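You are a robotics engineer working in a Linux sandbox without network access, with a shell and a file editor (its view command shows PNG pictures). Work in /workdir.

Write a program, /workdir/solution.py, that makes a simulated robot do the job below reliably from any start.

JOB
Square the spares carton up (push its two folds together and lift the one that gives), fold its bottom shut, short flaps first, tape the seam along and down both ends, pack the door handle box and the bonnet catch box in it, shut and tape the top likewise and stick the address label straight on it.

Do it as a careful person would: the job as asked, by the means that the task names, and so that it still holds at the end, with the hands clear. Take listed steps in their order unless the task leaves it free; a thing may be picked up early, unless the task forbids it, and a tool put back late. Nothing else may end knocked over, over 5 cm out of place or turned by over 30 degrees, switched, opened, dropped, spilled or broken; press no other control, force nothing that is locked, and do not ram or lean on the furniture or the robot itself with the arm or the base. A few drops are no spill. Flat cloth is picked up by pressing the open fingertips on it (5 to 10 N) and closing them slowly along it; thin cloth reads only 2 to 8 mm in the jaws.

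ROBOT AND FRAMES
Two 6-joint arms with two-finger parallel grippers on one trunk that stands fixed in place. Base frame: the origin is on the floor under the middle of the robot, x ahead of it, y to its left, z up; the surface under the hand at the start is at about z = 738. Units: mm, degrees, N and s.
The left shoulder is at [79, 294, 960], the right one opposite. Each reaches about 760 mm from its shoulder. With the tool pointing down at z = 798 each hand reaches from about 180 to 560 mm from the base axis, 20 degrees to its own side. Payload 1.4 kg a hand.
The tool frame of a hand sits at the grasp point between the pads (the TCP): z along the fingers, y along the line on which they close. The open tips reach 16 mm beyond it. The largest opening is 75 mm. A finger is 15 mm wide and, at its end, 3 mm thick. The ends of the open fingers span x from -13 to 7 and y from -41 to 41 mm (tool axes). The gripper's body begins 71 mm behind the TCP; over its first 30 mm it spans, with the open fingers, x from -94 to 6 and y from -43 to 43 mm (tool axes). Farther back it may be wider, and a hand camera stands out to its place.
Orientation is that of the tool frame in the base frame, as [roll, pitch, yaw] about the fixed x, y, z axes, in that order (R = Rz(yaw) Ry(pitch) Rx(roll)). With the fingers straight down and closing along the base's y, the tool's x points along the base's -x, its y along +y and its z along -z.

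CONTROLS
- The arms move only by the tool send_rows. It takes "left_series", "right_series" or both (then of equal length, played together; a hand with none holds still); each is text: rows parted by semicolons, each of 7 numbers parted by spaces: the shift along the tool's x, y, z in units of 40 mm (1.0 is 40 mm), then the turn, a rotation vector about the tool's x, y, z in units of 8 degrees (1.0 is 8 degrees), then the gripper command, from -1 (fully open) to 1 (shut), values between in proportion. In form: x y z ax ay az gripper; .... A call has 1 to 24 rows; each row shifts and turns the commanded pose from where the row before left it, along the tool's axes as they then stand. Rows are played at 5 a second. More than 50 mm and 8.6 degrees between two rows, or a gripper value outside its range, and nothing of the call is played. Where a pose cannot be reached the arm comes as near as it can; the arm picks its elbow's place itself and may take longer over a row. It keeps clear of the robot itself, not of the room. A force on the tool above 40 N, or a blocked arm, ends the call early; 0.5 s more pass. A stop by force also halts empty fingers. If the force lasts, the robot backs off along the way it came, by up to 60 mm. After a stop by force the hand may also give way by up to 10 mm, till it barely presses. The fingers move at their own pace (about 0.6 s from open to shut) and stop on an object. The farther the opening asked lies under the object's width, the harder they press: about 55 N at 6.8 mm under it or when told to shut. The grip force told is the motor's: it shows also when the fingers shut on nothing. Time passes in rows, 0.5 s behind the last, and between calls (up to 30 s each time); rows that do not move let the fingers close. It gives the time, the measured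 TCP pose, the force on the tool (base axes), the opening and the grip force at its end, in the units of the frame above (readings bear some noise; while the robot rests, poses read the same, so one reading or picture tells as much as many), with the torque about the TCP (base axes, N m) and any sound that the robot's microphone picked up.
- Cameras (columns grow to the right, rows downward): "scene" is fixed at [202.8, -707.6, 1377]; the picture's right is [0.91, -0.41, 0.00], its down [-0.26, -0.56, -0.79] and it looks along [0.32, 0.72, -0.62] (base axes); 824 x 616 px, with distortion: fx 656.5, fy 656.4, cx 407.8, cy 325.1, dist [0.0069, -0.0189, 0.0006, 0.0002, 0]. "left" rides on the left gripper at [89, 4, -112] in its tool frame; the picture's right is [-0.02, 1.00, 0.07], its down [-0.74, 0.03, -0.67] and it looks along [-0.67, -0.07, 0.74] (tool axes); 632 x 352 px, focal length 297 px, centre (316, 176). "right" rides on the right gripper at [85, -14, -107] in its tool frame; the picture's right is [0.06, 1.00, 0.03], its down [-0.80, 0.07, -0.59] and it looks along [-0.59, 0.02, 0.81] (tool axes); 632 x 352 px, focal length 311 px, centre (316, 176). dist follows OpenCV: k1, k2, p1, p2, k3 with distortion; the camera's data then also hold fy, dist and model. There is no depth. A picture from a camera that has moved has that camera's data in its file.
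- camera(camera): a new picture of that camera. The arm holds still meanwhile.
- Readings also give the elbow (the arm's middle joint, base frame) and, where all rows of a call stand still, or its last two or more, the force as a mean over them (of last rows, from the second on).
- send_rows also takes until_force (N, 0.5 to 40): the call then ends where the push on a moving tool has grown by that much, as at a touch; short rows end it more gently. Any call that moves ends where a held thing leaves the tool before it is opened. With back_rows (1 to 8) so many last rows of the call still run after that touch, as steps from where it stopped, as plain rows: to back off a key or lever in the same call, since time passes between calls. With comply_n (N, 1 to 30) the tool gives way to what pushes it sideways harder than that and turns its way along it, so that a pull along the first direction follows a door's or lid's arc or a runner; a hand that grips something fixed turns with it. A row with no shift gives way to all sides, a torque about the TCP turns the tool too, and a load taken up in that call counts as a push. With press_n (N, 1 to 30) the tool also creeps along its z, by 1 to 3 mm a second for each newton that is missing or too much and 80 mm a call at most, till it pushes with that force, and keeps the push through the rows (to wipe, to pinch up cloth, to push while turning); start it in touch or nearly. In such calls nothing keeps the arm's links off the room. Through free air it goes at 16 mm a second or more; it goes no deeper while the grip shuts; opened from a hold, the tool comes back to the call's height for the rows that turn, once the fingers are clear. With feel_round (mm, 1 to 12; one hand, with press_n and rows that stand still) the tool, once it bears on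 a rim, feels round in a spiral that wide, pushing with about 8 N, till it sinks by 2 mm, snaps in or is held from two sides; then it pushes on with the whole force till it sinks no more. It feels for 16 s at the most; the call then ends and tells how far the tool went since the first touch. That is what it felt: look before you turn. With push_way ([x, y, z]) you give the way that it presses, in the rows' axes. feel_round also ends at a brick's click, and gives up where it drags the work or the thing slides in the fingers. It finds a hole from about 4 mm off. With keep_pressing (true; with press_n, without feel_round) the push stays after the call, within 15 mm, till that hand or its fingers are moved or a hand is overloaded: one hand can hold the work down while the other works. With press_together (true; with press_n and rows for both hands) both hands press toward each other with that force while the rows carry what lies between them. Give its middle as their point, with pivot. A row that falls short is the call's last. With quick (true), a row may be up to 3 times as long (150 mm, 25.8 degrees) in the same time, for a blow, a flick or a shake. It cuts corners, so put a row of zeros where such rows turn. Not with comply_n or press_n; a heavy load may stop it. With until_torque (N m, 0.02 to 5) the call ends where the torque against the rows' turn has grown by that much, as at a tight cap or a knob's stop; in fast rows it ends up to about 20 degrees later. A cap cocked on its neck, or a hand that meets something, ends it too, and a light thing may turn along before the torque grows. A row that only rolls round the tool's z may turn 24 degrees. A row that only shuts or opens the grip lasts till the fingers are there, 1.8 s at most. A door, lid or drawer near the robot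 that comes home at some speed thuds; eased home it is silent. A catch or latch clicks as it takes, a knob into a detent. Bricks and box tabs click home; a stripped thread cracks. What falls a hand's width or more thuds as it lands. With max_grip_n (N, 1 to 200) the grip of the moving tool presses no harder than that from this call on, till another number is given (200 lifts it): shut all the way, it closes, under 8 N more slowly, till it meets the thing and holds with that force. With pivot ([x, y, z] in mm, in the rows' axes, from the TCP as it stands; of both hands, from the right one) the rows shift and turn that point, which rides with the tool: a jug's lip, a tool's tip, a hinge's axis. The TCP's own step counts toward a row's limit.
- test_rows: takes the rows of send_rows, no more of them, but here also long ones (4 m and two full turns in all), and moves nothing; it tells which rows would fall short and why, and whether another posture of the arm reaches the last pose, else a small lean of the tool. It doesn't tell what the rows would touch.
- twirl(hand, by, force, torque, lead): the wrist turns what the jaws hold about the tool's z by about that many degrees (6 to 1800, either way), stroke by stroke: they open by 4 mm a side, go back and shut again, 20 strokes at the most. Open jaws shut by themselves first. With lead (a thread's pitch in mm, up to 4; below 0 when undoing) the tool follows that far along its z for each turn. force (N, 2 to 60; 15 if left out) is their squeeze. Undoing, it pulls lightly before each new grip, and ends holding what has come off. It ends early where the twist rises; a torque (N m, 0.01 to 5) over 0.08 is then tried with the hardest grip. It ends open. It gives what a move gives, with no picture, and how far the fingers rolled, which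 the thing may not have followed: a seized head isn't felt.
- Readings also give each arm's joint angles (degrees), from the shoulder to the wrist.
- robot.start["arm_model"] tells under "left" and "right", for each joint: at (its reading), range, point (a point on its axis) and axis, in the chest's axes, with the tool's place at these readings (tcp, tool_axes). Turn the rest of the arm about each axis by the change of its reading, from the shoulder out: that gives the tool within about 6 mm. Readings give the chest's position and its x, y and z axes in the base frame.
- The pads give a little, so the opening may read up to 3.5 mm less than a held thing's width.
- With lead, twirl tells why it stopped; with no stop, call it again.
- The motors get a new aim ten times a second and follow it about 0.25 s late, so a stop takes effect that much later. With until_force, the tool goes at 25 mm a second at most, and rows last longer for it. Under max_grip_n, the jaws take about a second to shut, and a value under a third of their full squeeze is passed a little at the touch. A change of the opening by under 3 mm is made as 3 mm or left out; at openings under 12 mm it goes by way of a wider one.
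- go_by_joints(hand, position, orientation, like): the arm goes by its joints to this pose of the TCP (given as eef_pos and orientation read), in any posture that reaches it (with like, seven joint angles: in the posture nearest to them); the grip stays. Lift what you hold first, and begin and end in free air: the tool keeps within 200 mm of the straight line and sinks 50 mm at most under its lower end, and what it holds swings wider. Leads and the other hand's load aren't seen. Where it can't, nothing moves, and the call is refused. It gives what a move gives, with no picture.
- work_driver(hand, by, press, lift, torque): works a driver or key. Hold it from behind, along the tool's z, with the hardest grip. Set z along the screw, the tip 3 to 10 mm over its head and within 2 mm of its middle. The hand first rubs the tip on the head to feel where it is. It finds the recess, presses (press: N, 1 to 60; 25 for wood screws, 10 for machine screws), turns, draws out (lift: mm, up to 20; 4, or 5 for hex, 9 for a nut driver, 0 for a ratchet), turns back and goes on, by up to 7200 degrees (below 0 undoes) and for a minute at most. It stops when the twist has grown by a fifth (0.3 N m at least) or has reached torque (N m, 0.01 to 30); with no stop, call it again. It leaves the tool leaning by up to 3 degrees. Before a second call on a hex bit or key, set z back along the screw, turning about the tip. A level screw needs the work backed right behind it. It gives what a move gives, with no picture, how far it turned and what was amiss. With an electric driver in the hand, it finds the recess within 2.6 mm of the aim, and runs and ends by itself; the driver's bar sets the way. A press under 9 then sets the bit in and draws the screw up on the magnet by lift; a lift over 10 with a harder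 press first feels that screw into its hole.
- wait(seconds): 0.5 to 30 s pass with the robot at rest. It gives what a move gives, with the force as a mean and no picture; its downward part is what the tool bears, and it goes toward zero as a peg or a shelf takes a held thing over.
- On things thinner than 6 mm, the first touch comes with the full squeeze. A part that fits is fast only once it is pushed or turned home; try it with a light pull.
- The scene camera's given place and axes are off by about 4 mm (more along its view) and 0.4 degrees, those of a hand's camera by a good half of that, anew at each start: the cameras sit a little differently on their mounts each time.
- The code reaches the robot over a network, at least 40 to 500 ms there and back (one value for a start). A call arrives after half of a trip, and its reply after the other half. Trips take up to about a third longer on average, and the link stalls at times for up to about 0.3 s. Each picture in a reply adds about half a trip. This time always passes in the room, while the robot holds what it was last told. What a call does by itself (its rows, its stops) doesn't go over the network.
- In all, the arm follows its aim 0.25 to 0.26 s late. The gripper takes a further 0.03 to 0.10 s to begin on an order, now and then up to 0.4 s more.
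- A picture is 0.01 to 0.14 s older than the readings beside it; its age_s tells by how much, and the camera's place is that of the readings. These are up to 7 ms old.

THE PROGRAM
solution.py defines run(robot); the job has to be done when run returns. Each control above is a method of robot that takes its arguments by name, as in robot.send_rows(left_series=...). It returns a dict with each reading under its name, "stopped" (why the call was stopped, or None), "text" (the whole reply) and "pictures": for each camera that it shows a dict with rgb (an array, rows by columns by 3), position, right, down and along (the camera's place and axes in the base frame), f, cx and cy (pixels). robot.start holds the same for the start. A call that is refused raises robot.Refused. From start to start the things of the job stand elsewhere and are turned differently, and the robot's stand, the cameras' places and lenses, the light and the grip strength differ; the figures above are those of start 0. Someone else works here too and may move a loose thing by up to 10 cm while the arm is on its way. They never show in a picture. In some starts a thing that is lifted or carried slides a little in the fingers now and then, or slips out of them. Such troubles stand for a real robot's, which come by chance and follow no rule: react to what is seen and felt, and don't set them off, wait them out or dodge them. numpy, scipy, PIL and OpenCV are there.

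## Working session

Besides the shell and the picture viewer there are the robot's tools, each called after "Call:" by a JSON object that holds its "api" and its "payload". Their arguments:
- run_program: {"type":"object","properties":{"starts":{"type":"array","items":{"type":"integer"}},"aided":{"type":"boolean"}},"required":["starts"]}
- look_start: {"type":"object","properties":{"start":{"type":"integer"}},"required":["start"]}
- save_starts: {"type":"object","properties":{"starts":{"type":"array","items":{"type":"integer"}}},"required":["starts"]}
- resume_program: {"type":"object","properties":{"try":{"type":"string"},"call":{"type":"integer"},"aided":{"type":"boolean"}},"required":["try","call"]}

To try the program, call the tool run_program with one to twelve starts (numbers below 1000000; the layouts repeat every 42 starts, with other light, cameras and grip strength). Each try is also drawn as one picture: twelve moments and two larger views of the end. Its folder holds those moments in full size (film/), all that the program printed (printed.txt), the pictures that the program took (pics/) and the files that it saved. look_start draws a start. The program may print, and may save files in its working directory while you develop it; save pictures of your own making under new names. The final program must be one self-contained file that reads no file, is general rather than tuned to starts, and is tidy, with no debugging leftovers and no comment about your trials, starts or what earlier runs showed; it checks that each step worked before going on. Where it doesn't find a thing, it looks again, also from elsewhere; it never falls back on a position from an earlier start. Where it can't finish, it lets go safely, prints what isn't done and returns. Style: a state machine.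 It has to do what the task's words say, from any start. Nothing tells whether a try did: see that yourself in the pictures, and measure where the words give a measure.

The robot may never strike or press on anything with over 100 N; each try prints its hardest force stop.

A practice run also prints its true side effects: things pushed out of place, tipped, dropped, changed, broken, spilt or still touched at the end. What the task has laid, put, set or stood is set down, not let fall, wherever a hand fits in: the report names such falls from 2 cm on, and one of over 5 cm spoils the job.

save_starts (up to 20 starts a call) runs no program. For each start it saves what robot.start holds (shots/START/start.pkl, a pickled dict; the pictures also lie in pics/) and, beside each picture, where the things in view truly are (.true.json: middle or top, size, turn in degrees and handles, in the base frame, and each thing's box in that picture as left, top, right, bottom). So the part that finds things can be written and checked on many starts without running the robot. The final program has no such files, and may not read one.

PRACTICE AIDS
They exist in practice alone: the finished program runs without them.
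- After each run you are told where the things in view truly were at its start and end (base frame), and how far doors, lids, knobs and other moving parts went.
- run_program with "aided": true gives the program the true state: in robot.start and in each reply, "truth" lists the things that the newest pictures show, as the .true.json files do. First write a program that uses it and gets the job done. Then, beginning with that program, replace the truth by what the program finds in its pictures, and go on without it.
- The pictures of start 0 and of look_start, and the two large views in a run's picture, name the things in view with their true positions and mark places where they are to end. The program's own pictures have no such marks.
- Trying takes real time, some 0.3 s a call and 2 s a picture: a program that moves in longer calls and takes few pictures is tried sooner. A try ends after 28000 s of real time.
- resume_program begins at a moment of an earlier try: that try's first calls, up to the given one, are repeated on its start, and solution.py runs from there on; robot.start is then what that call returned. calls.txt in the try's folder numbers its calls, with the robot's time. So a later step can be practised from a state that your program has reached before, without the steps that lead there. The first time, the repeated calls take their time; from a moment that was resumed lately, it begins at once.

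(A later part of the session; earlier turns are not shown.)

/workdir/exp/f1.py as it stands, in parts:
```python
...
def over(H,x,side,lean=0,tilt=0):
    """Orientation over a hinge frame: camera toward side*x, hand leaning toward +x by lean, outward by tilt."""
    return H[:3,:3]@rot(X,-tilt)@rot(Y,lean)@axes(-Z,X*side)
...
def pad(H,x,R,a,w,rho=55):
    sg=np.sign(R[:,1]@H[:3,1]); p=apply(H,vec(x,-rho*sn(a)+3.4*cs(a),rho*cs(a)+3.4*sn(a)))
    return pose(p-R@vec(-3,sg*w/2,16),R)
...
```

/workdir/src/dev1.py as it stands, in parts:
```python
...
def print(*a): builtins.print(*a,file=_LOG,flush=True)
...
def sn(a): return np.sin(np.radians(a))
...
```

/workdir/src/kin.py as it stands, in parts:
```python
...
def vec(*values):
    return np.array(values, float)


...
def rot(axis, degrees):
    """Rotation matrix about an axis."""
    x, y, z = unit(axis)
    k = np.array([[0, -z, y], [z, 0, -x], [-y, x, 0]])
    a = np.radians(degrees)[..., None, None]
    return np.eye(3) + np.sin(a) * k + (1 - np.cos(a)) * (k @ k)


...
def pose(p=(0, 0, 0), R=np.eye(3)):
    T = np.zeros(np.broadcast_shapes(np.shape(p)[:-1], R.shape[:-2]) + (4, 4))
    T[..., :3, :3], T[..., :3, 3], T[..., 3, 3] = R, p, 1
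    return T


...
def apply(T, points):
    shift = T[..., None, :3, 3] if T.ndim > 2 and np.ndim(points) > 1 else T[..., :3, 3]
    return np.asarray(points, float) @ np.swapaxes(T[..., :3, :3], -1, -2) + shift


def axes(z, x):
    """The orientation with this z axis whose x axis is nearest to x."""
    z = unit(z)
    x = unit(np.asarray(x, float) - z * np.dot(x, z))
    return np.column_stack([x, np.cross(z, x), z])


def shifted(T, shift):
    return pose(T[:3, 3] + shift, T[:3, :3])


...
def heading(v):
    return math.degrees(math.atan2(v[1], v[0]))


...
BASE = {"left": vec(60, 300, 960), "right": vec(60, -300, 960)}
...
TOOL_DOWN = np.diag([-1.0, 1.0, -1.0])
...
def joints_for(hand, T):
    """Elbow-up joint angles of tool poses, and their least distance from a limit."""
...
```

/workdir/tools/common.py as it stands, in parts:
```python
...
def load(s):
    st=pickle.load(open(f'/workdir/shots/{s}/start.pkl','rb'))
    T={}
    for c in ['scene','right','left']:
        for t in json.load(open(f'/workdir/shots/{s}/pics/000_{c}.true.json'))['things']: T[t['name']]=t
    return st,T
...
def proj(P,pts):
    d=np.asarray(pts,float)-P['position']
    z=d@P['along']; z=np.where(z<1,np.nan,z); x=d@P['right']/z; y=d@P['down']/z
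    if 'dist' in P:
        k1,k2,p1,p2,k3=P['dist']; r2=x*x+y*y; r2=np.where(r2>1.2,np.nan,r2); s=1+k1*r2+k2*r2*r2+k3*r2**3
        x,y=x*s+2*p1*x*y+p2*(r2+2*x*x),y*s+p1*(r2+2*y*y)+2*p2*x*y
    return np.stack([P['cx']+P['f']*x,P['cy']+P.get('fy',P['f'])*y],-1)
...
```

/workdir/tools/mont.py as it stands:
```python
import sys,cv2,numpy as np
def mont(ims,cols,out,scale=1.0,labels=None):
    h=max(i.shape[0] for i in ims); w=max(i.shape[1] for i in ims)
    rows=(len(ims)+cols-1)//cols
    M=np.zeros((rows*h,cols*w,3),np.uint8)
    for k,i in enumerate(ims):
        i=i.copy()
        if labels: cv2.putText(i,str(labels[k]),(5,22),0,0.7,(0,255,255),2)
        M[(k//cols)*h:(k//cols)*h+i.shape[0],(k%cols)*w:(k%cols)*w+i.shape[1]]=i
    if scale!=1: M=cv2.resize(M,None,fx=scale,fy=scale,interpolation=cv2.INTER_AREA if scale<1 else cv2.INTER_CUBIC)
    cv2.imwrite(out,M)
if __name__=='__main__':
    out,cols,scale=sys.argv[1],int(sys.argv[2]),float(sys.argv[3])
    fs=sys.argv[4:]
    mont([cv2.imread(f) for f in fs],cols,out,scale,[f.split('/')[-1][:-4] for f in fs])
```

```bash
cd /workdir && for f in e8 e11 f1 e15 e16 e17 f2 e18; do echo "##### $f"; cat exp/$f.py; done; cat tools/common.py
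```

```text
##### e8

def square(g):
    g.grip={'left':0,'right':10}
    T=g.truth(); c=T['carton']; zt=c['foot_top_z'][0]
    F=pose(c['centre'][:2]+[zt],rot(Z,c['yaw'])); u=F[:3,0]; w=F[:3,1]
    zl=-Z+u*1.1+w*0.3; zr=-Z-u*0.8+w*0.2
    RL=axes(zl, np.cross(zl,Z)); RR=axes(zr, -np.cross(zr,Z))
    L=apply(F,vec(-122,0,8)); R=apply(F,vec(274,0,9))
    g.go(left=tip(L+Z*40,RL),right=tip(R+Z*40,RR))
    g.path(left=[tip(L,RL),(tip(L,RL),-Z*2)],right=[tip(R,RR),(tip(R,RR),-Z*2)],step=8)
    L+=u*19; R-=u*17
    g.path(left=[(tip(L,RL),-Z*2),(tip(L,RL),-Z*3+u*8)],right=[(tip(R,RR),-Z*2),(tip(R,RR),-Z*3-u*8)],step=4); g.show('push')
    def at(a,f,fz=0):
        p=apply(F,vec(105+150*cs(a),0,6+150*sn(a))); d=unit(p-L)
        return (tip(L,RL),d*f-Z*2),(tip(p,RR),-d*f-Z*fz)
    for seq in ([(6,8),(9,16),(20,16)],[(30,11),(45,6),(60,4),(75,3),(90,3)],[(100,2,1),(110,1,2)]):
        W=[at(*x) for x in seq]
        g.path(left=[x[0] for x in W],right=[x[1] for x in W],step=8); g.show(seq[-1]); g.state('')
    g.go(right=at(112,0,3)[1])
    g.path(left=[tip(L,RL),tip(L-u*30+Z*15,RL),tip(L-u*120+Z*110,RL)],step=15); g.state('left away'); g.show('')
    for a in (125,140):
        g.go(right=at(a,0,3)[1],step=8); g.state(a); g.show('',['right'])
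    g.pic('scene')
    for k in range(2):
        g.path(right=[at(a,0,3)[1] for a in (125,112,125,140)],step=10); g.state('cycle')
    g.path(right=[at(a,0,f)[1] for a,f in ((125,2),(110,1),(100,0))],step=10); g.state('back')
    g.go(right=shifted(g.aim['right'],Z*30+u*80)); g.state('free','scene')
def trunnion(F,psi,beta,gap,side):
    """F: carton frame with x = u; pitch psi about u from straight down."""
    u=unit(F[:3,0]*vec(1,1,0)); w=np.cross(Z,u); d=-Z*cs(psi)+w*sn(psi); i=u*side
    return tip(F[:3,3]-i*(108.4+gap),axes(i*cs(beta)+d*sn(beta),i*sn(beta)-d*cs(beta)))
def flip(g,z1,lift,p0=80,p1=-10,dst=None):
    F,th=cframe(g); u=unit(F[:3,0]*vec(1,1,0))
    S={'left':1,'right':-1}
    def both(F,psi,gap,f=0): return {h:(trunnion(F,psi,35,gap,s),u*s*f) for h,s in S.items()}
    g.swing(**{h:v[0] for h,v in both(shifted(F,Z*80),p0,60).items()})
    g.go(**both(F,p0,30)); g.go(**both(F,p0,3),step=8); g.go(**both(F,p0,3,6)); g.show('press'); g.state('press','scene')
    E=pose(list(F[:2,3] if dst is None else dst)+[z1],F[:3,:3])
    W=[both(shifted(blend(F,E,t),Z*lift*l),p0+(p1-p0)*t,3,6) for t,l in ((0,.7),(.25,1),(.5,1),(.75,1),(1,.5))]
    g.path(**{h:[x[h] for x in W] for h in HANDS},step=12,turn=4); g.show('turned'); g.state('turned','scene')
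    g.go(**both(E,p1,3,6),step=5); g.state('down')
    g.go(**both(E,p1,3,0)); g.go(**both(E,p1,50,0),step=12); g.state('free','scene')
def main(g):
    square(g)
    g.grip={'left':70,'right':70}
    flip(g,738+127,55,dst=(420,-150))
##### e11

def stand(g,E,h='left',b=25,ga=35,u0=-15):
    F,th=cframe(g)
    def grip(b,bp=None,back=0):
        d=vec(0,-cs(b),sn(b)); m=vec(0,sn(b),cs(b)); bp=b if bp is None else bp
        z=-d*cs(ga)+X*sn(ga)
        return pose(vec(u0,-50.6,76.7)+48*vec(0,-cs(bp),sn(bp))-z*back,axes(z,np.cross(m,z)*sg))
    def way(): return [shifted(blend(F,E,t),Z*l)@grip(bb) for t,l,bb in ((0,0,b),(.15,25,b),(.3,42,b),(.5,48,15),(.75,38,8),(1,12,3),(1,0,0))]
    M={}
    for sg in (1,-1): M[sg]=joints_for(h,np.array(way()+[F@grip(b,8,60)]))[1].min()
    print('#',M); sg=max(M,key=M.get)
    g.grip[h]=60
    travel(g,h,F@grip(b,8,70),room(g)+[tube(F)])
    g.go(**{h:F@grip(b,8)},step=12); g.state('in')
    g.grip[h]=25; g.go(**{h:F@grip(b,18)}); g.grip[h]=0; g.go(**{h:F@grip(b)}); g.jaws(**{h:0}); g.state('grip'); print(g.r[h+'_width'])
    for T in way()[1:]:
        g.go(**{h:T},step=15,turn=5)

    g.assume=E
    g.jaws(**{h:50}); g.state('open'); g.go(**{h:E@grip(0,0,70)},step=12); g.state('free')
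def main(g):
    g.truth('scene')
    g.swing(right=pose((330,-480,1000),rot(Z,-20)@TOOL_DOWN))
    stand(g,pose((370,-110,865),rot(Z,-75)@rot(X,-90)))
    g.r=g.robot.wait(seconds=5); g.state('end','scene')
##### f1

def hinges(g):
    """Standing carton: rim frame B and hinge frames (x along, y outward, z up) by wall name."""
    F,th=cframe(g); u=unit(F[:3,0]*vec(1,1,0)); n=unit(F[:3,2]*vec(1,1,0)); t=u*cs(th)+n*sn(th); m=u*sn(th)-n*cs(th); c=F[:3,3]
    H={k:pose(c+p+Z*z,axes(Z,np.cross(o,Z))) for k,p,o,z in (('r',u*105,m,46.7),('l',-u*105,-m,46.7),('b',t*75,n,50.6),('f',-t*75,-n,50.6))}
    return pose(c+Z*50.6,axes(Z,u)),H
def full(B,top=77): return block(B,(-112,-80,-178),(112,80,top))
def over(H,x,side,lean=0,tilt=0):
    """Orientation over a hinge frame: camera toward side*x, hand leaning toward +x by lean, outward by tilt."""
    return H[:3,:3]@rot(X,-tilt)@rot(Y,lean)@axes(-Z,X*side)
def gripat(H,x,side,lean=0,tilt=0,up=0): return pose(apply(H,vec(x,1.7,56+up)),over(H,x,side,lean,tilt))
def pad(H,x,R,a,w,rho=55):
    sg=np.sign(R[:,1]@H[:3,1]); p=apply(H,vec(x,-rho*sn(a)+3.4*cs(a),rho*cs(a)+3.4*sn(a)))
    return pose(p-R@vec(-3,sg*w/2,16),R)
def margin(h,*T): return round(float(joints_for(h,np.array(T))[1].min()))
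def take(g,h,k,x,side,lean=0,tilt=0):
    B,H=hinges(g); g.grip[h]=45; print('# take',h,k,margin(h,gripat(H[k],x,side,lean,tilt,45),gripat(H[k],x,side,lean,tilt)))
    travel(g,h,gripat(H[k],x,side,lean,tilt,45),room(g)+[full(B)])
    g.go(**{h:gripat(H[k],x,side,lean,tilt)},step=12); g.jaws(**{h:0}); g.state('took '+k); print(g.r[h+'_width'])
def push(g,h,k,x,side,angles,lean=0,tilt=0,w=45,come=True,lean1=None):
    B,H=hinges(g); lean1=lean if lean1 is None else lean1
    P=lambda a: pad(H[k],x,over(H[k],x,side,lean+(lean1-lean)*np.clip(a/90,0,1),tilt),a,w); g.grip[h]=w
    print('# push',h,k,margin(h,shifted(P(-15),Z*30)),[margin(h,P(a)) for a in (0,45,90,120)],[round(gap_between(arm_balls(h,joints_for(h,P(a))[0],w),balls(g,HANDS[h=='left']))) for a in (0,90)])
    if come: travel(g,h,shifted(P(-15),Z*30),room(g)+[full(B)])
    else: g.jaws(**{h:w})
    g.go(**{h:P(-15)}); a0=-15
    for a in angles:
        g.path(**{h:[P(b) for b in np.linspace(a0,a,2+int(abs(a-a0)/15))[1:]]},step=8); a0=a; g.state(a); g.show('   ',[h])
        if a==max(angles) and a==angles[-2]: g.pic(h)
def twist(g,h,k,x,side,lean,angles=(20,35,50),tilt=8,last=100):
    take(g,h,k,x,side,lean,4); B,H=hinges(g); H=H[k]; G=g.aim[h]
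    def tw(a): return H@pose(R=rot(X,a+4))@inv(H)@G
    print('# twist',[margin(h,tw(a)) for a in angles])
    for a in angles: g.go(**{h:(tw(a),-Z*2)},turn=4); g.state(a); g.show('   ',[h])
    g.pic('scene')
    R=g.aim[h][:3,:3]
    for w in (15,30,45):
        g.grip[h]=w; g.go(**{h:(pad(H,x,R,a,w,41),-Z*2)})
    g.state('opened'); R1=over(H,x,side,lean,tilt)
    g.path(**{h:[(pad(H,x,blend(pose(R=R),pose(R=R1),t)[:3,:3],a+10*t,45,41),-Z*(2+3*t)) for t in (.25,.5,.75,1)]}); g.state('upright'); g.show('   ',[h])
    for b in (80,last): g.go(**{h:(pad(H,x,R1,b,45,41),-Z*6)},step=6); g.state(b); g.show('   ',[h])
    g.path(**{h:[pad(H,x,R1,80,45,41),pad(H,x,R1,50,45,41),shifted(pad(H,x,R1,0,45,41),Z*50)]},step=10); g.state('rel','scene')
##### e15

def main(g):
    g.truth('scene')
    B,H=hinges(g); w=36; g.grip={'left':w,'right':w}
    K={'left':('l',-26,-1,-1),'right':('r',26,1,1)}
    def P(a,f,rho=55): return {h:(pad(H[k],x,over(H[k],x,s,l*np.interp(a,(0,90),(12,5)),16),a,w,rho),H[k][:3,:3]@vec(0,-cs(a),-sn(a))*f) for h,(k,x,s,l) in K.items()}
    print('#',[gap_between(*[arm_balls(h,joints_for(h,P(a,0)[h][0])[0],w) for h in HANDS]).round() for a in (0,90,135)])
    for h in HANDS: travel(g,h,shifted(P(-15,0)[h][0],Z*35),room(g)+[full(B)])
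    g.go(**P(-15,0))
    for a,f in ((0,0),(10,2.5),(20,4),(35,4.5),(50,5),(65,5),(80,5),(95,5),(115,5),(135,5),(145,5),(120,3),(90,0),(60,0),(90,1),(120,4),(145,5),(120,3),(90,0),(60,0),(40,0)):
        g.go(**P(a,f),step=6); g.state(a); g.show('  ')
        if a in (95,145): g.pic('scene')
    g.truth('scene')
##### e16

def main(g):
    g.truth('scene')
    g.go(**{h:shifted(g.aim[h],Z*45+Y*s*30) for h,s in zip(HANDS,(1,-1))})
    g.swing(right=pose((350,-330,1020),rot(Y,-25)@TOOL_DOWN))
    take(g,'left','b',-20,-1,-42); B,H=hinges(g); F=cframe(g)[0]; G=inv(F)@g.aim['left']
    E=pose((400,-90,865),rot(Z,15)@rot(X,-90)); W=[shifted(blend(F,E,t),Z*8)@G for t in np.linspace(0,1,8)]+[E@G]; print('#',margin('left',*W))
    g.path(left=W); g.assume=E; g.jaws(left=45); g.go(left=shifted(g.aim['left'],Z*45)); g.state('turned','scene')
    B,H=hinges(g); w=30; g.grip={'left':w,'right':w}
    K={'left':('b',0,-1,-1),'right':('f',0,1,1)}
    def P(a,f,rho=52): return {h:(pad(H[k],x,over(H[k],x,s,l*8,np.interp(a,(0,90),(15,30))),a,w,rho),H[k][:3,:3]@vec(0,-cs(a),-sn(a))*f) for h,(k,x,s,l) in K.items()}
    print('#',[gap_between(*[arm_balls(h,joints_for(h,P(a,0)[h][0])[0],w) for h in HANDS]).round() for a in (0,45,90)],[margin(h,P(a,0)[h][0]) for h in HANDS for a in (0,90)])
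    for h in HANDS: travel(g,h,shifted(P(-15,0)[h][0],Z*35),room(g)+[full(B)])
    g.go(**P(-15,0))
    for a,f in ((0,0),(10,3),(20,5),(35,6),(50,6.5),(65,7),(80,7),(90,8),(70,2),(45,0),(70,2),(90,8.1),(70,2),(45,0)):
        if a==65: w=8; g.grip={'left':w,'right':w}
        g.go(**P(a,f),step=6); g.state(a); g.show('  ')
        if f==8.1: g.pic('scene','left'); g.r=g.robot.wait(seconds=30); g.show('  ')
    g.truth('scene')
##### e17

def main(g):
    g.truth('scene')
    B,H=hinges(g); w=36; g.grip={'left':w,'right':w}
    K={'left':('b',-15,-1,-1),'right':('f',-15,1,1)}
    def P(a,f,rho=50): return {h:(pad(H[k],x,over(H[k],x,s,l*8,np.interp(a,(0,75),(20,42))),a,w,rho),H[k][:3,:3]@vec(0,-cs(a),-sn(a))*f) for h,(k,x,s,l) in K.items()}
    print('#',[gap_between(*[arm_balls(h,joints_for(h,P(a,0)[h][0])[0],w) for h in HANDS]).round() for a in (0,45,65,90)],[margin(h,P(a,0)[h][0]) for h in HANDS for a in (0,90)])
    for h in HANDS: travel(g,h,shifted(P(-15,0)[h][0],Z*35),room(g)+[full(B)])
    g.go(**P(-15,0))
    for a,f in ((0,0),(10,3),(20,6),(35,7),(50,7),(65,7),(80,7),(90,8),(70,2),(40,0),(70,2),(90,8.1),(70,2),(40,0)):
        g.go(**P(a,f),step=6); g.state(a); g.show('  ')
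        if f==8.1: g.pic('scene','left'); g.r=g.robot.wait(seconds=30); g.show('  ')
    g.r=g.robot.wait(seconds=15); g.state('15s','scene')
##### f2

KNOWN=('carton','inside','door handle box','bonnet catch box','address label','label feeder','leaflet','blue tape gun')
G=pose([-58,-17,2],rot(Y,-30)@TOOL_DOWN)
ROLLER=vec(141,-50,0)
def gun(g,tag,B,*cams):
    if cams: g.truth(cams[0]); [g.pic(c) for c in cams[1:]]
    g.state(tag); T=g.T; R=B[:3,:3]
    print('    roller',apply(inv(B)@g.at('right')@inv(G),ROLLER).round(),'F',(g.r['right_force']@R).round(),'L',apply(inv(B)@g.at('left'),TIP).round(),(g.r['left_force']@R).round(),[(n,T[n]) for n in T if 'flap' not in n and 'wall' not in n and n not in KNOWN])
def work(B,x,z,phi,fx=0,fz=0,y=0):
    R=axes(-Y,X*cs(phi)-Z*sn(phi))
    return B@pose(vec(x,y,z)-R@ROLLER,R)@G,B[:3,:3]@vec(fx,0,fz)
def getgun(g):
    A=pose([487,-555,767],rot(Z,-15))@G; g.grip['right']=60
    g.swing(right=shifted(A,Z*150)); g.go(right=shifted(A,Z*50)); g.go(right=A,step=10); g.jaws(right=0)
    g.load['right']=(4.5,tuple(float(x) for x in apply(inv(G),vec(10,0,0)))); g.point['right']=apply(inv(G),ROLLER)
    g.go(right=shifted(A,Z*260),step=15)
def hold(B,x,z,f=0,lean=45): return B@tip(vec(x,0,z),rot(Z,-15)@rot(Y,-lean)@TOOL_DOWN),-Z*f
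##### e18

def main(g):
    g.truth('scene'); B,H=hinges(g); B=shifted(B,Z*3.4)
    g.go(**{h:shifted(g.aim[h],Z*50+Y*s*50) for h,s in zip(HANDS,(1,-1))})
    getgun(g); g.show('gun')
    g.grip['left']=50; g.swing(left=hold(B,-70,70)[0])
    g.path(left=[hold(B,-70,35),hold(B,-70,15,6),hold(B,-70,2,13)],step=6); gun(g,'hold',B)
    W=[(160,20,85),(150,-50,85),(128,-50,85),(121,-50,85,-2),(121,-50,85,-3.5),(121,-30,85,-3),(121,-5,85,-3),(117,9,80,-2,-2),(105,12.5,75,0,-5),(80,12.5,75,0,-6),(50,12.5,75,0,-6)]
    print('#',[margin('right',work(B,*w)[0]) for w in W],[round(gap_between(arm_balls('right',joints_for('right',work(B,*w)[0])[0],22),balls(g,'left'))) for w in W])
    g.swing(right=work(B,130,60,80,y=-60)[0]); gun(g,'over',B,'left')
    for i,w in enumerate(W):
        g.go(right=work(B,*w),step=5 if i>1 else 15); gun(g,w,B,*{4:('scene','right'),7:('scene','left'),10:('scene','left','right')}.get(i,()))
import sys,pickle,json,glob,os
sys.path.insert(0,'/workdir/tools')
from mont import mont
exec(open('/workdir/src/kin.py').read())
np.set_printoptions(precision=1,suppress=True,linewidth=170)
def load(s):
    st=pickle.load(open(f'/workdir/shots/{s}/start.pkl','rb'))
    T={}
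    for c in ['scene','right','left']:
        for t in json.load(open(f'/workdir/shots/{s}/pics/000_{c}.true.json'))['things']: T[t['name']]=t
    return st,T
def loadpic(f):
    P=json.load(open(f[:-4]+'.json')); P={k:(np.array(v) if isinstance(v,list) else v) for k,v in P.items()}
    P['rgb']=cv2.imread(f)[:,:,::-1].copy(); return P
def proj(P,pts):
    d=np.asarray(pts,float)-P['position']
    z=d@P['along']; z=np.where(z<1,np.nan,z); x=d@P['right']/z; y=d@P['down']/z
    if 'dist' in P:
        k1,k2,p1,p2,k3=P['dist']; r2=x*x+y*y; r2=np.where(r2>1.2,np.nan,r2); s=1+k1*r2+k2*r2*r2+k3*r2**3
        x,y=x*s+2*p1*x*y+p2*(r2+2*x*x),y*s+p1*(r2+2*y*y)+2*p2*x*y
    return np.stack([P['cx']+P['f']*x,P['cy']+P.get('fy',P['f'])*y],-1)
def ray(P,uv):
    uv=np.asarray(uv,float).reshape(-1,1,2)
    K=np.array([[P['f'],0,P['cx']],[0,P.get('fy',P['f']),P['cy']],[0,0,1]])
    n=cv2.undistortPoints(uv,K,np.array(P.get('dist',np.zeros(5)),float)).reshape(-1,2)
    return n[:,:1]*P['right']+n[:,1:]*P['down']+P['along']
def back(P,uv,z):
    d=ray(P,uv); return P['position']+d*((z-P['position'][2])/d[:,2:])
def topdown(P,z,x0=-100,x1=1100,y0=-1000,y1=700,res=4):
    xs=np.arange(x1,x0,-res); ys=np.arange(y1,y0,-res)
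    G=np.stack(list(np.meshgrid(xs,ys,indexing='ij'))+[np.full((len(xs),len(ys)),z)],-1)
    uv=np.nan_to_num(proj(P,G),nan=-99).astype(np.float32)
    return cv2.remap(P['rgb'][:,:,::-1].copy(),uv[...,0],uv[...,1],cv2.INTER_CUBIC if res<1.5 else cv2.INTER_LINEAR)
```

```bash
cd /workdir && ls v | head -80; ls runs; cat tools/dry.py; python3 - <<'P'
exec(open('tools/common.py').read())
st,T=load(13)
for k,v in T.items(): print(v)
P
```

```text
a.png
b.png
scenes0.png
scenes1.png
scenes2.png
scenes3.png
002_start1
005_start15
006_start39
007_start0
008_start0
009_start13
010_start13
011_start13
012_start13
013_start13
014_start13
015_start13
016_start13
017_start13
018_start13
019_start13
020_start13
021_start13
022_start13
023_start13
024_start13
"""Kinematic dry run: python3 tools/dry.py START | path/to/last.pkl"""
exec(open('/workdir/tools/common.py').read())
import runpy,io,contextlib
class Mock:
    class Refused(Exception): pass
    def __init__(s,a):
        if a.isdigit():
            st,T=load(int(a)); st['truth']=list(T.values())
        else: st=pickle.load(open(a,'rb'))
        s.start=st; s.r=dict(st); s.n=0
        s.T={h:pose(st[h+'_eef_pos'],Rotation.from_euler('xyz',st[h+'_orientation'],degrees=True).as_matrix()) for h in HANDS}
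    def rep(s):
        s.n+=1; s.r=dict(s.r); s.r['stopped']=None
        for h in HANDS:
            s.r[h+'_eef_pos']=s.T[h][:3,3].tolist(); s.r[h+'_orientation']=Rotation.from_matrix(s.T[h][:3,:3]).as_euler('xyz',degrees=True).tolist()
        return s.r
    def send_rows(s,**kw):
        for h in HANDS:
            if h+'_series' in kw:
                for row in kw[h+'_series'].split(';'):
                    v=np.array(row.split(),float); k=3 if kw.get('quick') else 1
                    assert np.linalg.norm(v[:3])*40<50*k and np.linalg.norm(v[3:6])*8<8.6*k,v
                    s.T[h]=s.T[h]@pose(v[:3]*40,from_rotvec(v[3:6]*8)); s.r[h+'_width']=(1-v[6])*37.5
        return s.rep()
    def go_by_joints(s,hand,position,orientation,like=None):
        s.T[hand]=pose(position,Rotation.from_euler('xyz',orientation,degrees=True).as_matrix()); return s.rep()
    def wait(s,**k): return s.rep()
    def camera(s,**k): return s.rep()
m=Mock(sys.argv[1]); os.chdir('/tmp')
out=io.StringIO()
try:
    with contextlib.redirect_stdout(out): runpy.run_path('/workdir/solution.py')['run'](m)
    print("dry ok",m.n,"calls"); print("".join(l for l in open("out.txt") if l.startswith(("search","#"))))
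except BaseException as e:
    import traceback; print("".join(l for l in open("out.txt") if l.startswith(("search","#")))); print([(f.name,f.lineno,f.line[:50]) for f in traceback.extract_tb(e.__traceback__)[2:5]],repr(e))
{'name': 'spares carton', 'centre': [394.0, -155.0, 740.0], 'size': [210.0, 101.0, 4.0], 'yaw': -100.0, 'tilt': 0, 'foot_top_z': [738.0, 742.0], 'box': [99, 91, 125, 175]}
{'name': 'door handle box', 'centre': [347.0, 103.0, 755.0], 'size': [121.0, 42.0, 33.0], 'yaw': -130.0, 'tilt': 0, 'foot_top_z': [738.0, 772.0], 'box': [162, 10, 300, 130]}
{'name': 'spares carton inside', 'top': [350.0, -148.0, 817.0], 'size': [198.0, 138.0], 'yaw': -100.0}
{'name': 'bonnet catch box', 'centre': [358.0, 258.0, 756.0], 'size': [79.0, 48.0, 35.0], 'yaw': 29.0, 'tilt': 0, 'foot_top_z': [738.0, 774.0], 'box': [354, 21, 439, 126]}
{'name': 'address label', 'centre': [545.0, 205.0, 814.0], 'size': [76.0, 114.0, 0.0], 'yaw': -101.0, 'tilt': 0, 'foot_top_z': [813.0, 814.0], 'box': [308, 215, 393, 293]}
{'name': 'spares carton left bottom flap', 'centre': [316.0, -111.0, 747.0], 'handles': [[282.0, -129.0, 748.0]], 'moves': 'turns', 'axis': [-0.17, -0.98, 0.03], 'pivot': [353.0, -117.0, 747.0], 'now': 0.0, 'shut_open': [90.0, 0.0], 'box': [0, 6, 100, 97]}
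{'name': 'spares carton front bottom flap', 'centre': [307.0, -140.0, 740.0], 'handles': [[283.0, -101.0, 740.0]], 'moves': 'turns', 'axis': [0.17, 0.99, 0.0], 'pivot': [344.0, -146.0, 740.0], 'now': 0.0, 'shut_open': [90.0, 0.0], 'box': [0, 0, 101, 92]}
{'name': 'label feeder', 'centre': [571.0, 199.0, 776.0], 'size': [120.0, 118.0, 75.0], 'yaw': -101.0, 'tilt': 0, 'foot_top_z': [738.0, 813.0], 'box': [289, 197, 402, 306]}
{'name': 'spares carton left wall', 'centre': [399.0, -126.0, 747.0], 'moves': 'turns', 'axis': [-0.99, 0.17, 0.0], 'pivot': [387.0, -199.0, 748.0], 'now': 2.0, 'shut_open': [90.0, 0.0], 'box': [0, 88, 122, 174]}
{'name': 'spares carton back bottom flap', 'centre': [281.0, -288.0, 749.0], 'handles': [[246.0, -316.0, 749.0]], 'moves': 'turns', 'axis': [-0.17, -0.99, 0.0], 'pivot': [319.0, -294.0, 749.0], 'now': 0.0, 'shut_open': [90.0, 0.0]}
{'name': 'spares carton right bottom flap', 'centre': [280.0, -318.0, 743.0], 'handles': [[254.0, -289.0, 742.0]], 'moves': 'turns', 'axis': [0.17, 0.98, -0.03], 'pivot': [317.0, -324.0, 743.0], 'now': -0.0, 'shut_open': [90.0, 0.0]}
{'name': 'spares carton back wall', 'centre': [368.0, -303.0, 749.0], 'moves': 'turns', 'axis': [-0.99, 0.17, 0.0], 'pivot': [350.0, -406.0, 747.0], 'now': 178.0, 'shut_open': [90.0, 0.0]}
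{'name': 'spares carton left top flap', 'centre': [483.0, -140.0, 747.0], 'handles': [[512.0, -145.0, 747.0]], 'moves': 'turns', 'axis': [0.17, 0.98, -0.03], 'pivot': [445.0, -134.0, 747.0], 'now': 0.0, 'shut_open': [90.0, 0.0], 'box': [0, 165, 132, 222]}
{'name': 'spares carton front top flap', 'centre': [482.0, -171.0, 740.0], 'handles': [[511.0, -176.0, 740.0]], 'moves': 'turns', 'axis': [-0.17, -0.99, 0.0], 'pivot': [444.0, -164.0, 740.0], 'now': 0.0, 'shut_open': [90.0, 0.0], 'box': [0, 175, 134, 222]}
{'name': 'spares carton right wall', 'centre': [363.0, -333.0, 743.0], 'moves': 'turns', 'axis': [-0.99, 0.17, 0.0], 'pivot': [376.0, -259.0, 742.0], 'now': 2.0, 'shut_open': [90.0, 0.0]}
{'name': 'spares carton back top flap', 'centre': [456.0, -318.0, 749.0], 'handles': [[485.0, -323.0, 749.0]], 'moves': 'turns', 'axis': [0.17, 0.99, 0.0], 'pivot': [418.0, -312.0, 749.0], 'now': 0.0, 'shut_open': [90.0, 0.0], 'box': [0, 198, 10, 217]}
```

View /workdir/start0/pics/000_scene.png

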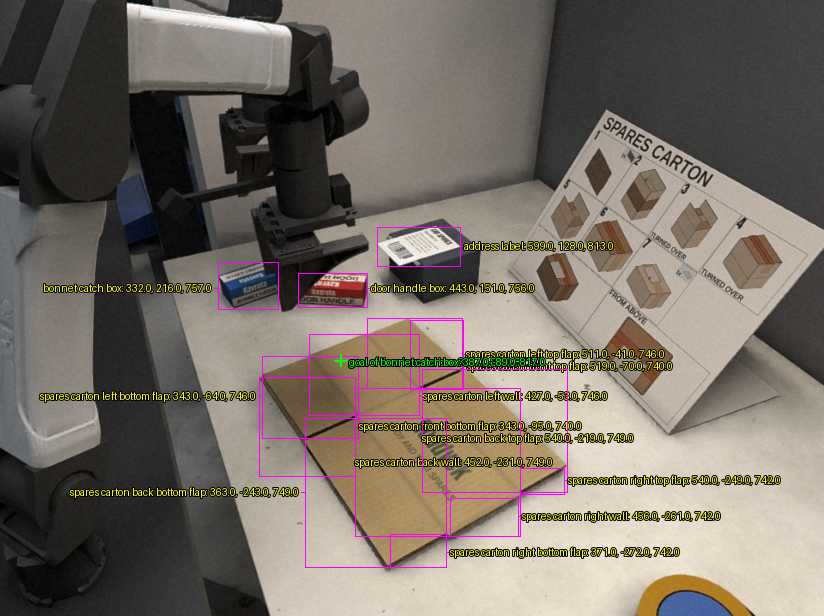

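```bash
cd /workdir && ls runs/00[5-9]*/pics runs/01[0-3]*/pics | head -100; python3 - <<'P'
exec(open('tools/common.py').read())
ims=[]
for s in range(44):
    st,T=load(s)
    if 'blue tape gun' not in T: continue
    t=T['blue tape gun']; P=st['pictures']['scene']; P={k:(np.array(v) if isinstance(v,list) else v) for k,v in P.items()}
    F=pose(t['centre'],rot(Z,t['yaw']))
    uv=proj(P,apply(F,[(-155,-65,0),(155,-65,0),(155,65,0),(-155,65,0)]))
    h,w=P['rgb'].shape[:2]
    if np.all((uv>0)&(uv<[w,h])):
        x0,y0=np.maximum(uv.min(0)-15,0).astype(int); x1,y1=(uv.max(0)+15).astype(int)
        im=P['rgb'][y0:y1,x0:x1,::-1]; k=min(620/im.shape[1],420/im.shape[0])
        im=cv2.resize(im,None,fx=k,fy=k,interpolation=cv2.INTER_CUBIC); o=np.zeros((420,620,3),np.uint8); o[:im.shape[0],:im.shape[1]]=im[:420,:620]
        ims.append((k,s,o))
ims.sort(key=lambda a:a[0]); print([(round(k,1),s) for k,s,o in ims])
mont([o for k,s,o in ims[:4]],2,'v/a.png',1,[str(s) for k,s,o in ims[:4]])
P
```

```text
runs/005_start15/pics:
000_left.json
000_left.png
000_right.json
000_right.png
000_scene.json
000_scene.png
004_scene.json
004_scene.png
006_right.json
006_right.png
008_right.json
008_right.png
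010_right.json
010_right.png
013_right.json
013_right.png
015_right.json
015_right.png
018_right.json
018_right.png
020_right.json
020_right.png
024_right.json
024_right.png
026_right.json
026_right.png
028_right.json
028_right.png
030_right.json
030_right.png

runs/006_start39/pics:
000_left.json
000_left.png
000_right.json
000_right.png
000_scene.json
000_scene.png
003_right.json
003_right.png
006_right.json
006_right.png
009_right.json
009_right.png
011_right.json
011_right.png
013_right.json
013_right.png
017_right.json
017_right.png
020_scene.json
020_scene.png
022_right.json
022_right.png
025_right.json
025_right.png
027_right.json
027_right.png

runs/007_start0/pics:
000_left.json
000_left.png
000_right.json
000_right.png
000_scene.json
000_scene.png

runs/008_start0/pics:
000_left.json
000_left.png
000_right.json
000_right.png
000_scene.json
000_scene.png
003_scene.json
003_scene.png
013_scene.json
013_scene.png
018_scene.json
018_scene.png
022_scene.json
022_scene.png
026_scene.json
026_scene.png
030_scene.json
030_scene.png
032_scene.json
032_scene.png
035_scene.json
035_scene.png

runs/009_start13/pics:
000_left.json
000_left.png
000_right.json
000_right.png
000_scene.json
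000_scene.png
003_scene.json
[(2.3, 24), (2.5, 39), (2.7, 25), (3.7, 22), (3.8, 33)]
```

View /workdir/v/a.png

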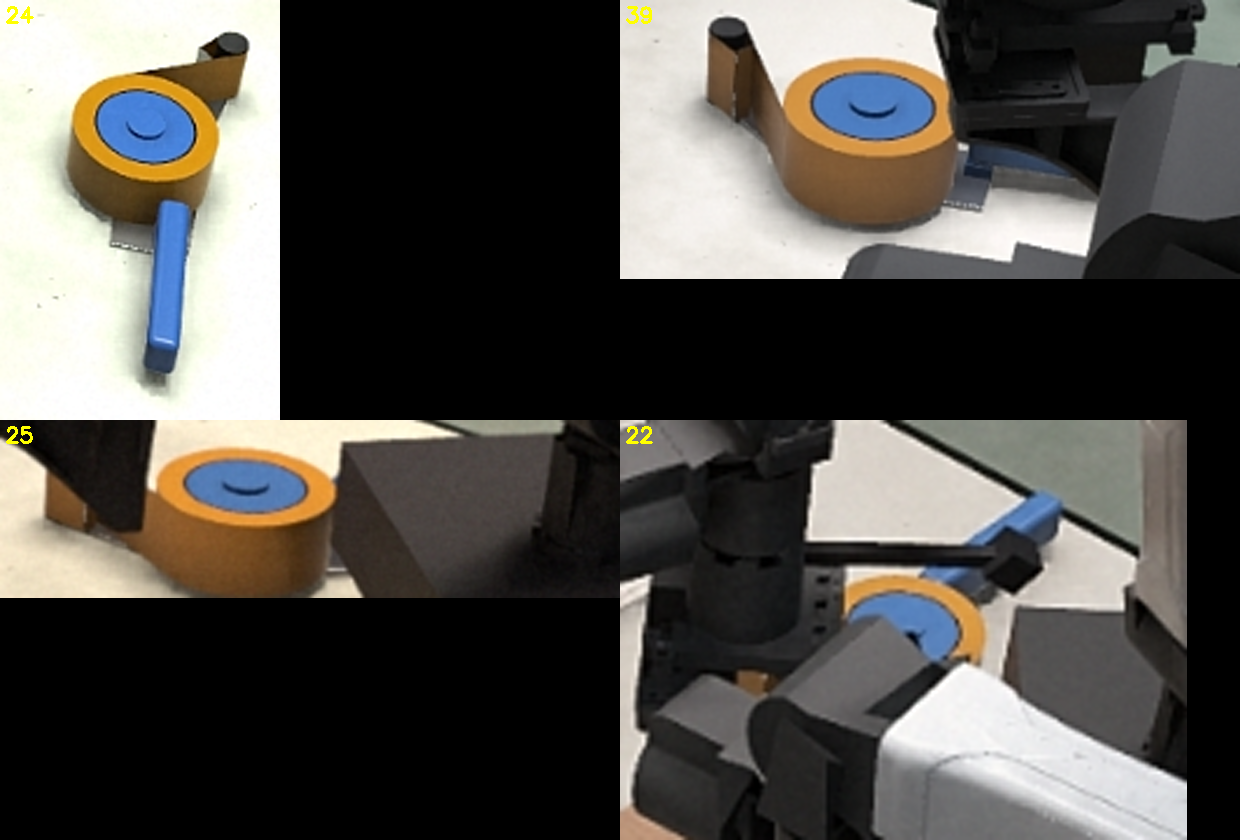

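```bash
cd /workdir && cat > /tmp/s1.py <<'P'
exec(open('tools/common.py').read())
cs=lambda a:np.cos(np.radians(a)); sn=lambda a:np.sin(np.radians(a))
ROLLER=vec(141,-50,0)
def work(x,z,phi,G,y=0):
    R=axes(-Y,X*cs(phi)-Z*sn(phi))
    return pose(vec(x,y,z)-R@ROLLER,R)@G
W=[(150,20,90),(150,-55,95),(121,-55,95),(121,0,90),(105,12,70),(0,12,55),(-105,12,40),(-121,0,30),(-121,-55,30),(-121,-70,70),(-150,-50,70),(-150,40,70)]
for TH in (0,15,30,45):
  for side in (1,-1):
    G=pose([-58,-17,2],rot(Y,-TH)@TOOL_DOWN@rot(Z,0 if side>0 else 180))
    P=np.array([work(*w,G) for w in W])
    print('TH',TH,'side',side)
    for c in ((340,-60),(390,-70),(440,-60),(380,-150),(380,20)):
        out=[]
        for yaw in range(-135,31,15):
            m=min(joints_for('right',pose(c+(z,),rot(Z,yaw))@P)[1].min() for z in (918,846))
            out.append(m)
        if max(out)>0: print('  ',c,' '.join('%4d'%max(m,-99) for m in out))
print(list(range(-135,31,15)))
P
python3 /tmp/s1.py
```

```text
TH 0 side 1
TH 0 side -1
   (340, -60)  -99  -99  -24   -2    3   13    7   -6  -28  -99  -97  -99
   (390, -70)  -99  -81  -32    3   12   18    5  -10  -99  -99  -99  -99
   (440, -60)  -99  -99  -62    1   22   21    6   -8  -32  -99  -99  -99
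   (380, -150)  -99   -9   -3    1   12    5   -8  -31  -99  -91  -99  -99
   (380, 20)  -99  -99  -99  -55    9   24   19    4  -10  -99  -99  -99
TH 15 side 1
TH 15 side -1
   (340, -60)  -99  -99  -99  -99    5   13   20   17    7  -99  -82  -99
   (390, -70)  -99  -99  -99  -72   12   19   26   18    1  -99  -99  -99
   (440, -60)  -99  -99  -99  -74   15   24   32   17  -24  -99  -99  -99
   (380, -150)  -99  -99  -99    7   12   18   15    6  -99  -76  -99  -99
   (380, 20)  -99  -99  -99  -99  -61   17   26   30   15  -36  -99  -99
TH 30 side 1
TH 30 side -1
   (340, -60)  -99  -99  -99  -99  -99  -16   14   18    0  -50  -99  -99
   (390, -70)  -99  -99  -99  -99  -88   14   18   13  -38  -99  -99  -99
   (440, -60)  -99  -99  -99  -99  -87   17   23  -23  -77  -99  -99  -99
   (380, -150)  -99  -99  -99  -99  -12   13   16    6  -43  -91  -99  -99
   (380, 20)  -99  -99  -99  -99  -99  -71   18   17  -33  -87  -99  -99
TH 45 side 1
TH 45 side -1
   (390, -70)  -99  -99  -99  -99  -99  -72    4  -37  -79  -99  -99  -99
   (380, -150)  -99  -99  -99  -99  -81  -23    3  -35  -74  -99  -99  -99
[-135, -120, -105, -90, -75, -60, -45, -30, -15, 0, 15, 30]
```

```bash
cd /workdir && cat > /tmp/s2.py <<'P'
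exec(open('tools/common.py').read())
cs=lambda a:np.cos(np.radians(a)); sn=lambda a:np.sin(np.radians(a))
exec(open('exp/f1.py').read())
def HH(c,yaw,z):
    B=pose(c+(z,),rot(Z,yaw))
    return {k:B@pose(p,axes(Z,np.cross(o,Z))) for k,p,o in (('r',vec(105,0,-4),X),('l',vec(-105,0,-4),-X),('b',vec(0,75,0),Y),('f',vec(0,-75,0),-Y))}
yaws=range(-120,31,15)
print(list(yaws))
for z in (915,842):
  for c in ((350,-60),(390,-70),(430,-60),(380,-130),(380,0)):
    for name,K,A,tl in (('short',(('left','l'),('right','r')),(-15,0,45,90,145),lambda a:16),('long',(('left','b'),('right','f')),(-15,0,45,90),lambda a:np.interp(a,(0,75),(20,42)))):
        out=[]
        for yaw in yaws:
            H=HH(c,yaw,z); r=[]
            for h,k in K:
                best=max((joints_for(h,np.array([shifted(pad(H[k],0,over(H[k],0,s,l,tl(a)),a,36,52),Z*(35 if a<0 else 0)) for a in A]))[1].min()-abs(l)*.1,s,l) for s in (1,-1) for l in (-30,-15,0,15,30))
                r.append(best[0])
            out.append('%3d/%3d'%tuple(max(x,-99) for x in r))
        print(z,c,name,' '.join(out))
print('gun')
for s in range(42):
    st,T=load(s)
    if 'blue tape gun' in T:
        t=T['blue tape gun']; F=pose(t['centre'],rot(Z,t['yaw'])); p=apply(F,vec(-58,-17,0))
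        print(s,t['centre'],t['yaw'],round(t['yaw']-heading(p-BASE['right'])),round(np.linalg.norm((p-BASE['right'])[:2])),[round(float(joints_for('right',F@pose([-58,-17,2],rot(Y,-15)@TOOL_DOWN@rot(Z,a)))[1])) for a in (0,180)])
P
python3 /tmp/s2.py
```

```text
[-120, -105, -90, -75, -60, -45, -30, -15, 0, 15, 30]
915 (350, -60) short  35/ 27  39/ 35  39/ 37  33/ 37  23/ 31  22/ 22  31/  9  38/ -9  40/-13  36/-32  28/-65
915 (350, -60) long -98/ 37 -55/ 35 -20/ 30 -23/ 28  12/ 25  27/ 25  37/ 29  41/ 29  41/ 33  36/ 38  27/ 32
915 (390, -70) short  32/ 32  38/ 38  38/ 39  34/ 36  25/ 29  21/ 17  29/  0  37/ -8  39/-27  36/-64  27/-97
915 (390, -70) long -99/ 39 -92/ 38 -43/ 34 -28/ 32 -17/ 26  20/ 27  33/ 33  39/ 35  40/ 40  36/ 37  28/ 29
915 (430, -60) short  26/ 34  35/ 39  38/ 39  35/ 35  26/ 25  20/ 10  25/-23  34/-19  38/-60  36/-99  28/-99
915 (430, -60) long -99/ 39 -99/ 42 -74/ 39 -24/ 32 -34/ 26  -3/ 29  28/ 37  36/ 41  39/ 41  37/ 36  29/ 26
915 (380, -130) short  30/ 33  36/ 34  35/ 37  29/ 32  19/ 25  20/ 14  30/ -1  36/ -5  35/-32  29/-46  -1/-67
915 (380, -130) long -99/ 34 -99/ 28 -59/ 28 -38/ 25 -34/ 24   5/ 28  31/ 28  37/ 29  37/ 36  32/ 33  22/ 25
915 (380, 0) short  32/ 28  38/ 36  40/ 40  36/ 38  28/ 32  22/ 22  26/  3  35/-20  39/-27  39/-72  34/-99
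915 (380, 0) long -97/ 35 -59/ 41 -25/ 41 -18/ 38   5/ 29  22/ 26  33/ 31  40/ 39  42/ 42  39/ 40  31/ 33
842 (350, -60) short  52/ 36  51/ 40  48/ 40  47/ 35  37/ 42  38/ 39  43/ 27  48/ 12  50/  4  53/-17  45/-38
842 (350, -60) long -72/ 35 -30/ 41 -10/ 33  10/ 37  30/ 33  43/ 34  53/ 35  45/ 33  43/ 40  45/ 36  41/ 42
842 (390, -70) short  48/ 42  54/ 42  55/ 38  50/ 42  39/ 45  37/ 34  40/ 20  53/  0  55/ -7  52/-37  44/-72
842 (390, -70) long -99/ 37 -66/ 42 -15/ 36 -21/ 39  17/ 37  38/ 35  49/ 37  55/ 39  49/ 40  45/ 41  38/ 41
842 (430, -60) short  44/ 43  51/ 43  54/ 46  51/ 51  39/ 42  34/ 29  38/  9  51/ -8  54/-33  52/-76  45/-99
842 (430, -60) long -99/ 45 -97/ 42 -47/ 44 -24/ 39 -11/ 37  31/ 41  45/ 42  53/ 44  55/ 41  49/ 50  41/ 41
842 (380, -130) short  47/ 35  52/ 40  52/ 36  44/ 37  34/ 41  35/ 30  46/ 17  52/  2  52/ -6  46/-28  33/-41
842 (380, -130) long -99/ 39 -85/ 32 -31/ 36 -34/ 31  -1/ 33  37/ 30  48/ 34  54/ 34  54/ 38  41/ 38  36/ 37
842 (380, 0) short  49/ 41  48/ 43  43/ 43  43/ 48  41/ 49  36/ 39  40/ 24  43/ -2  43/ -4  46/-46  51/-86
842 (380, 0) long -71/ 49 -34/ 42  -3/ 43   3/ 41  24/ 40  39/ 38  46/ 39  44/ 43  42/ 42  43/ 44  39/ 46
gun
4 [438.0, -623.0, 762.0] 24.0 71 491 [36, 19]
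5 [560.0, -498.0, 769.0] 24.0 52 512 [30, -3]
10 [124.0, -514.0, 776.0] -16.0 73 214 [27, 25]
12 [188.0, -523.0, 771.0] -12.0 61 237 [31, 20]
15 [474.0, -550.0, 768.0] 40.0 78 485 [35, 26]
22 [208.0, -503.0, 777.0] 48.0 113 285 [5, 48]
24 [428.0, -488.0, 766.0] 39.0 74 410 [44, 24]
25 [162.0, -501.0, 777.0] -6.0 73 216 [27, 25]
33 [507.0, -679.0, 768.0] -11.0 34 545 [1, -23]
39 [306.0, -498.0, 773.0] -21.0 25 268 [36, -27]
```

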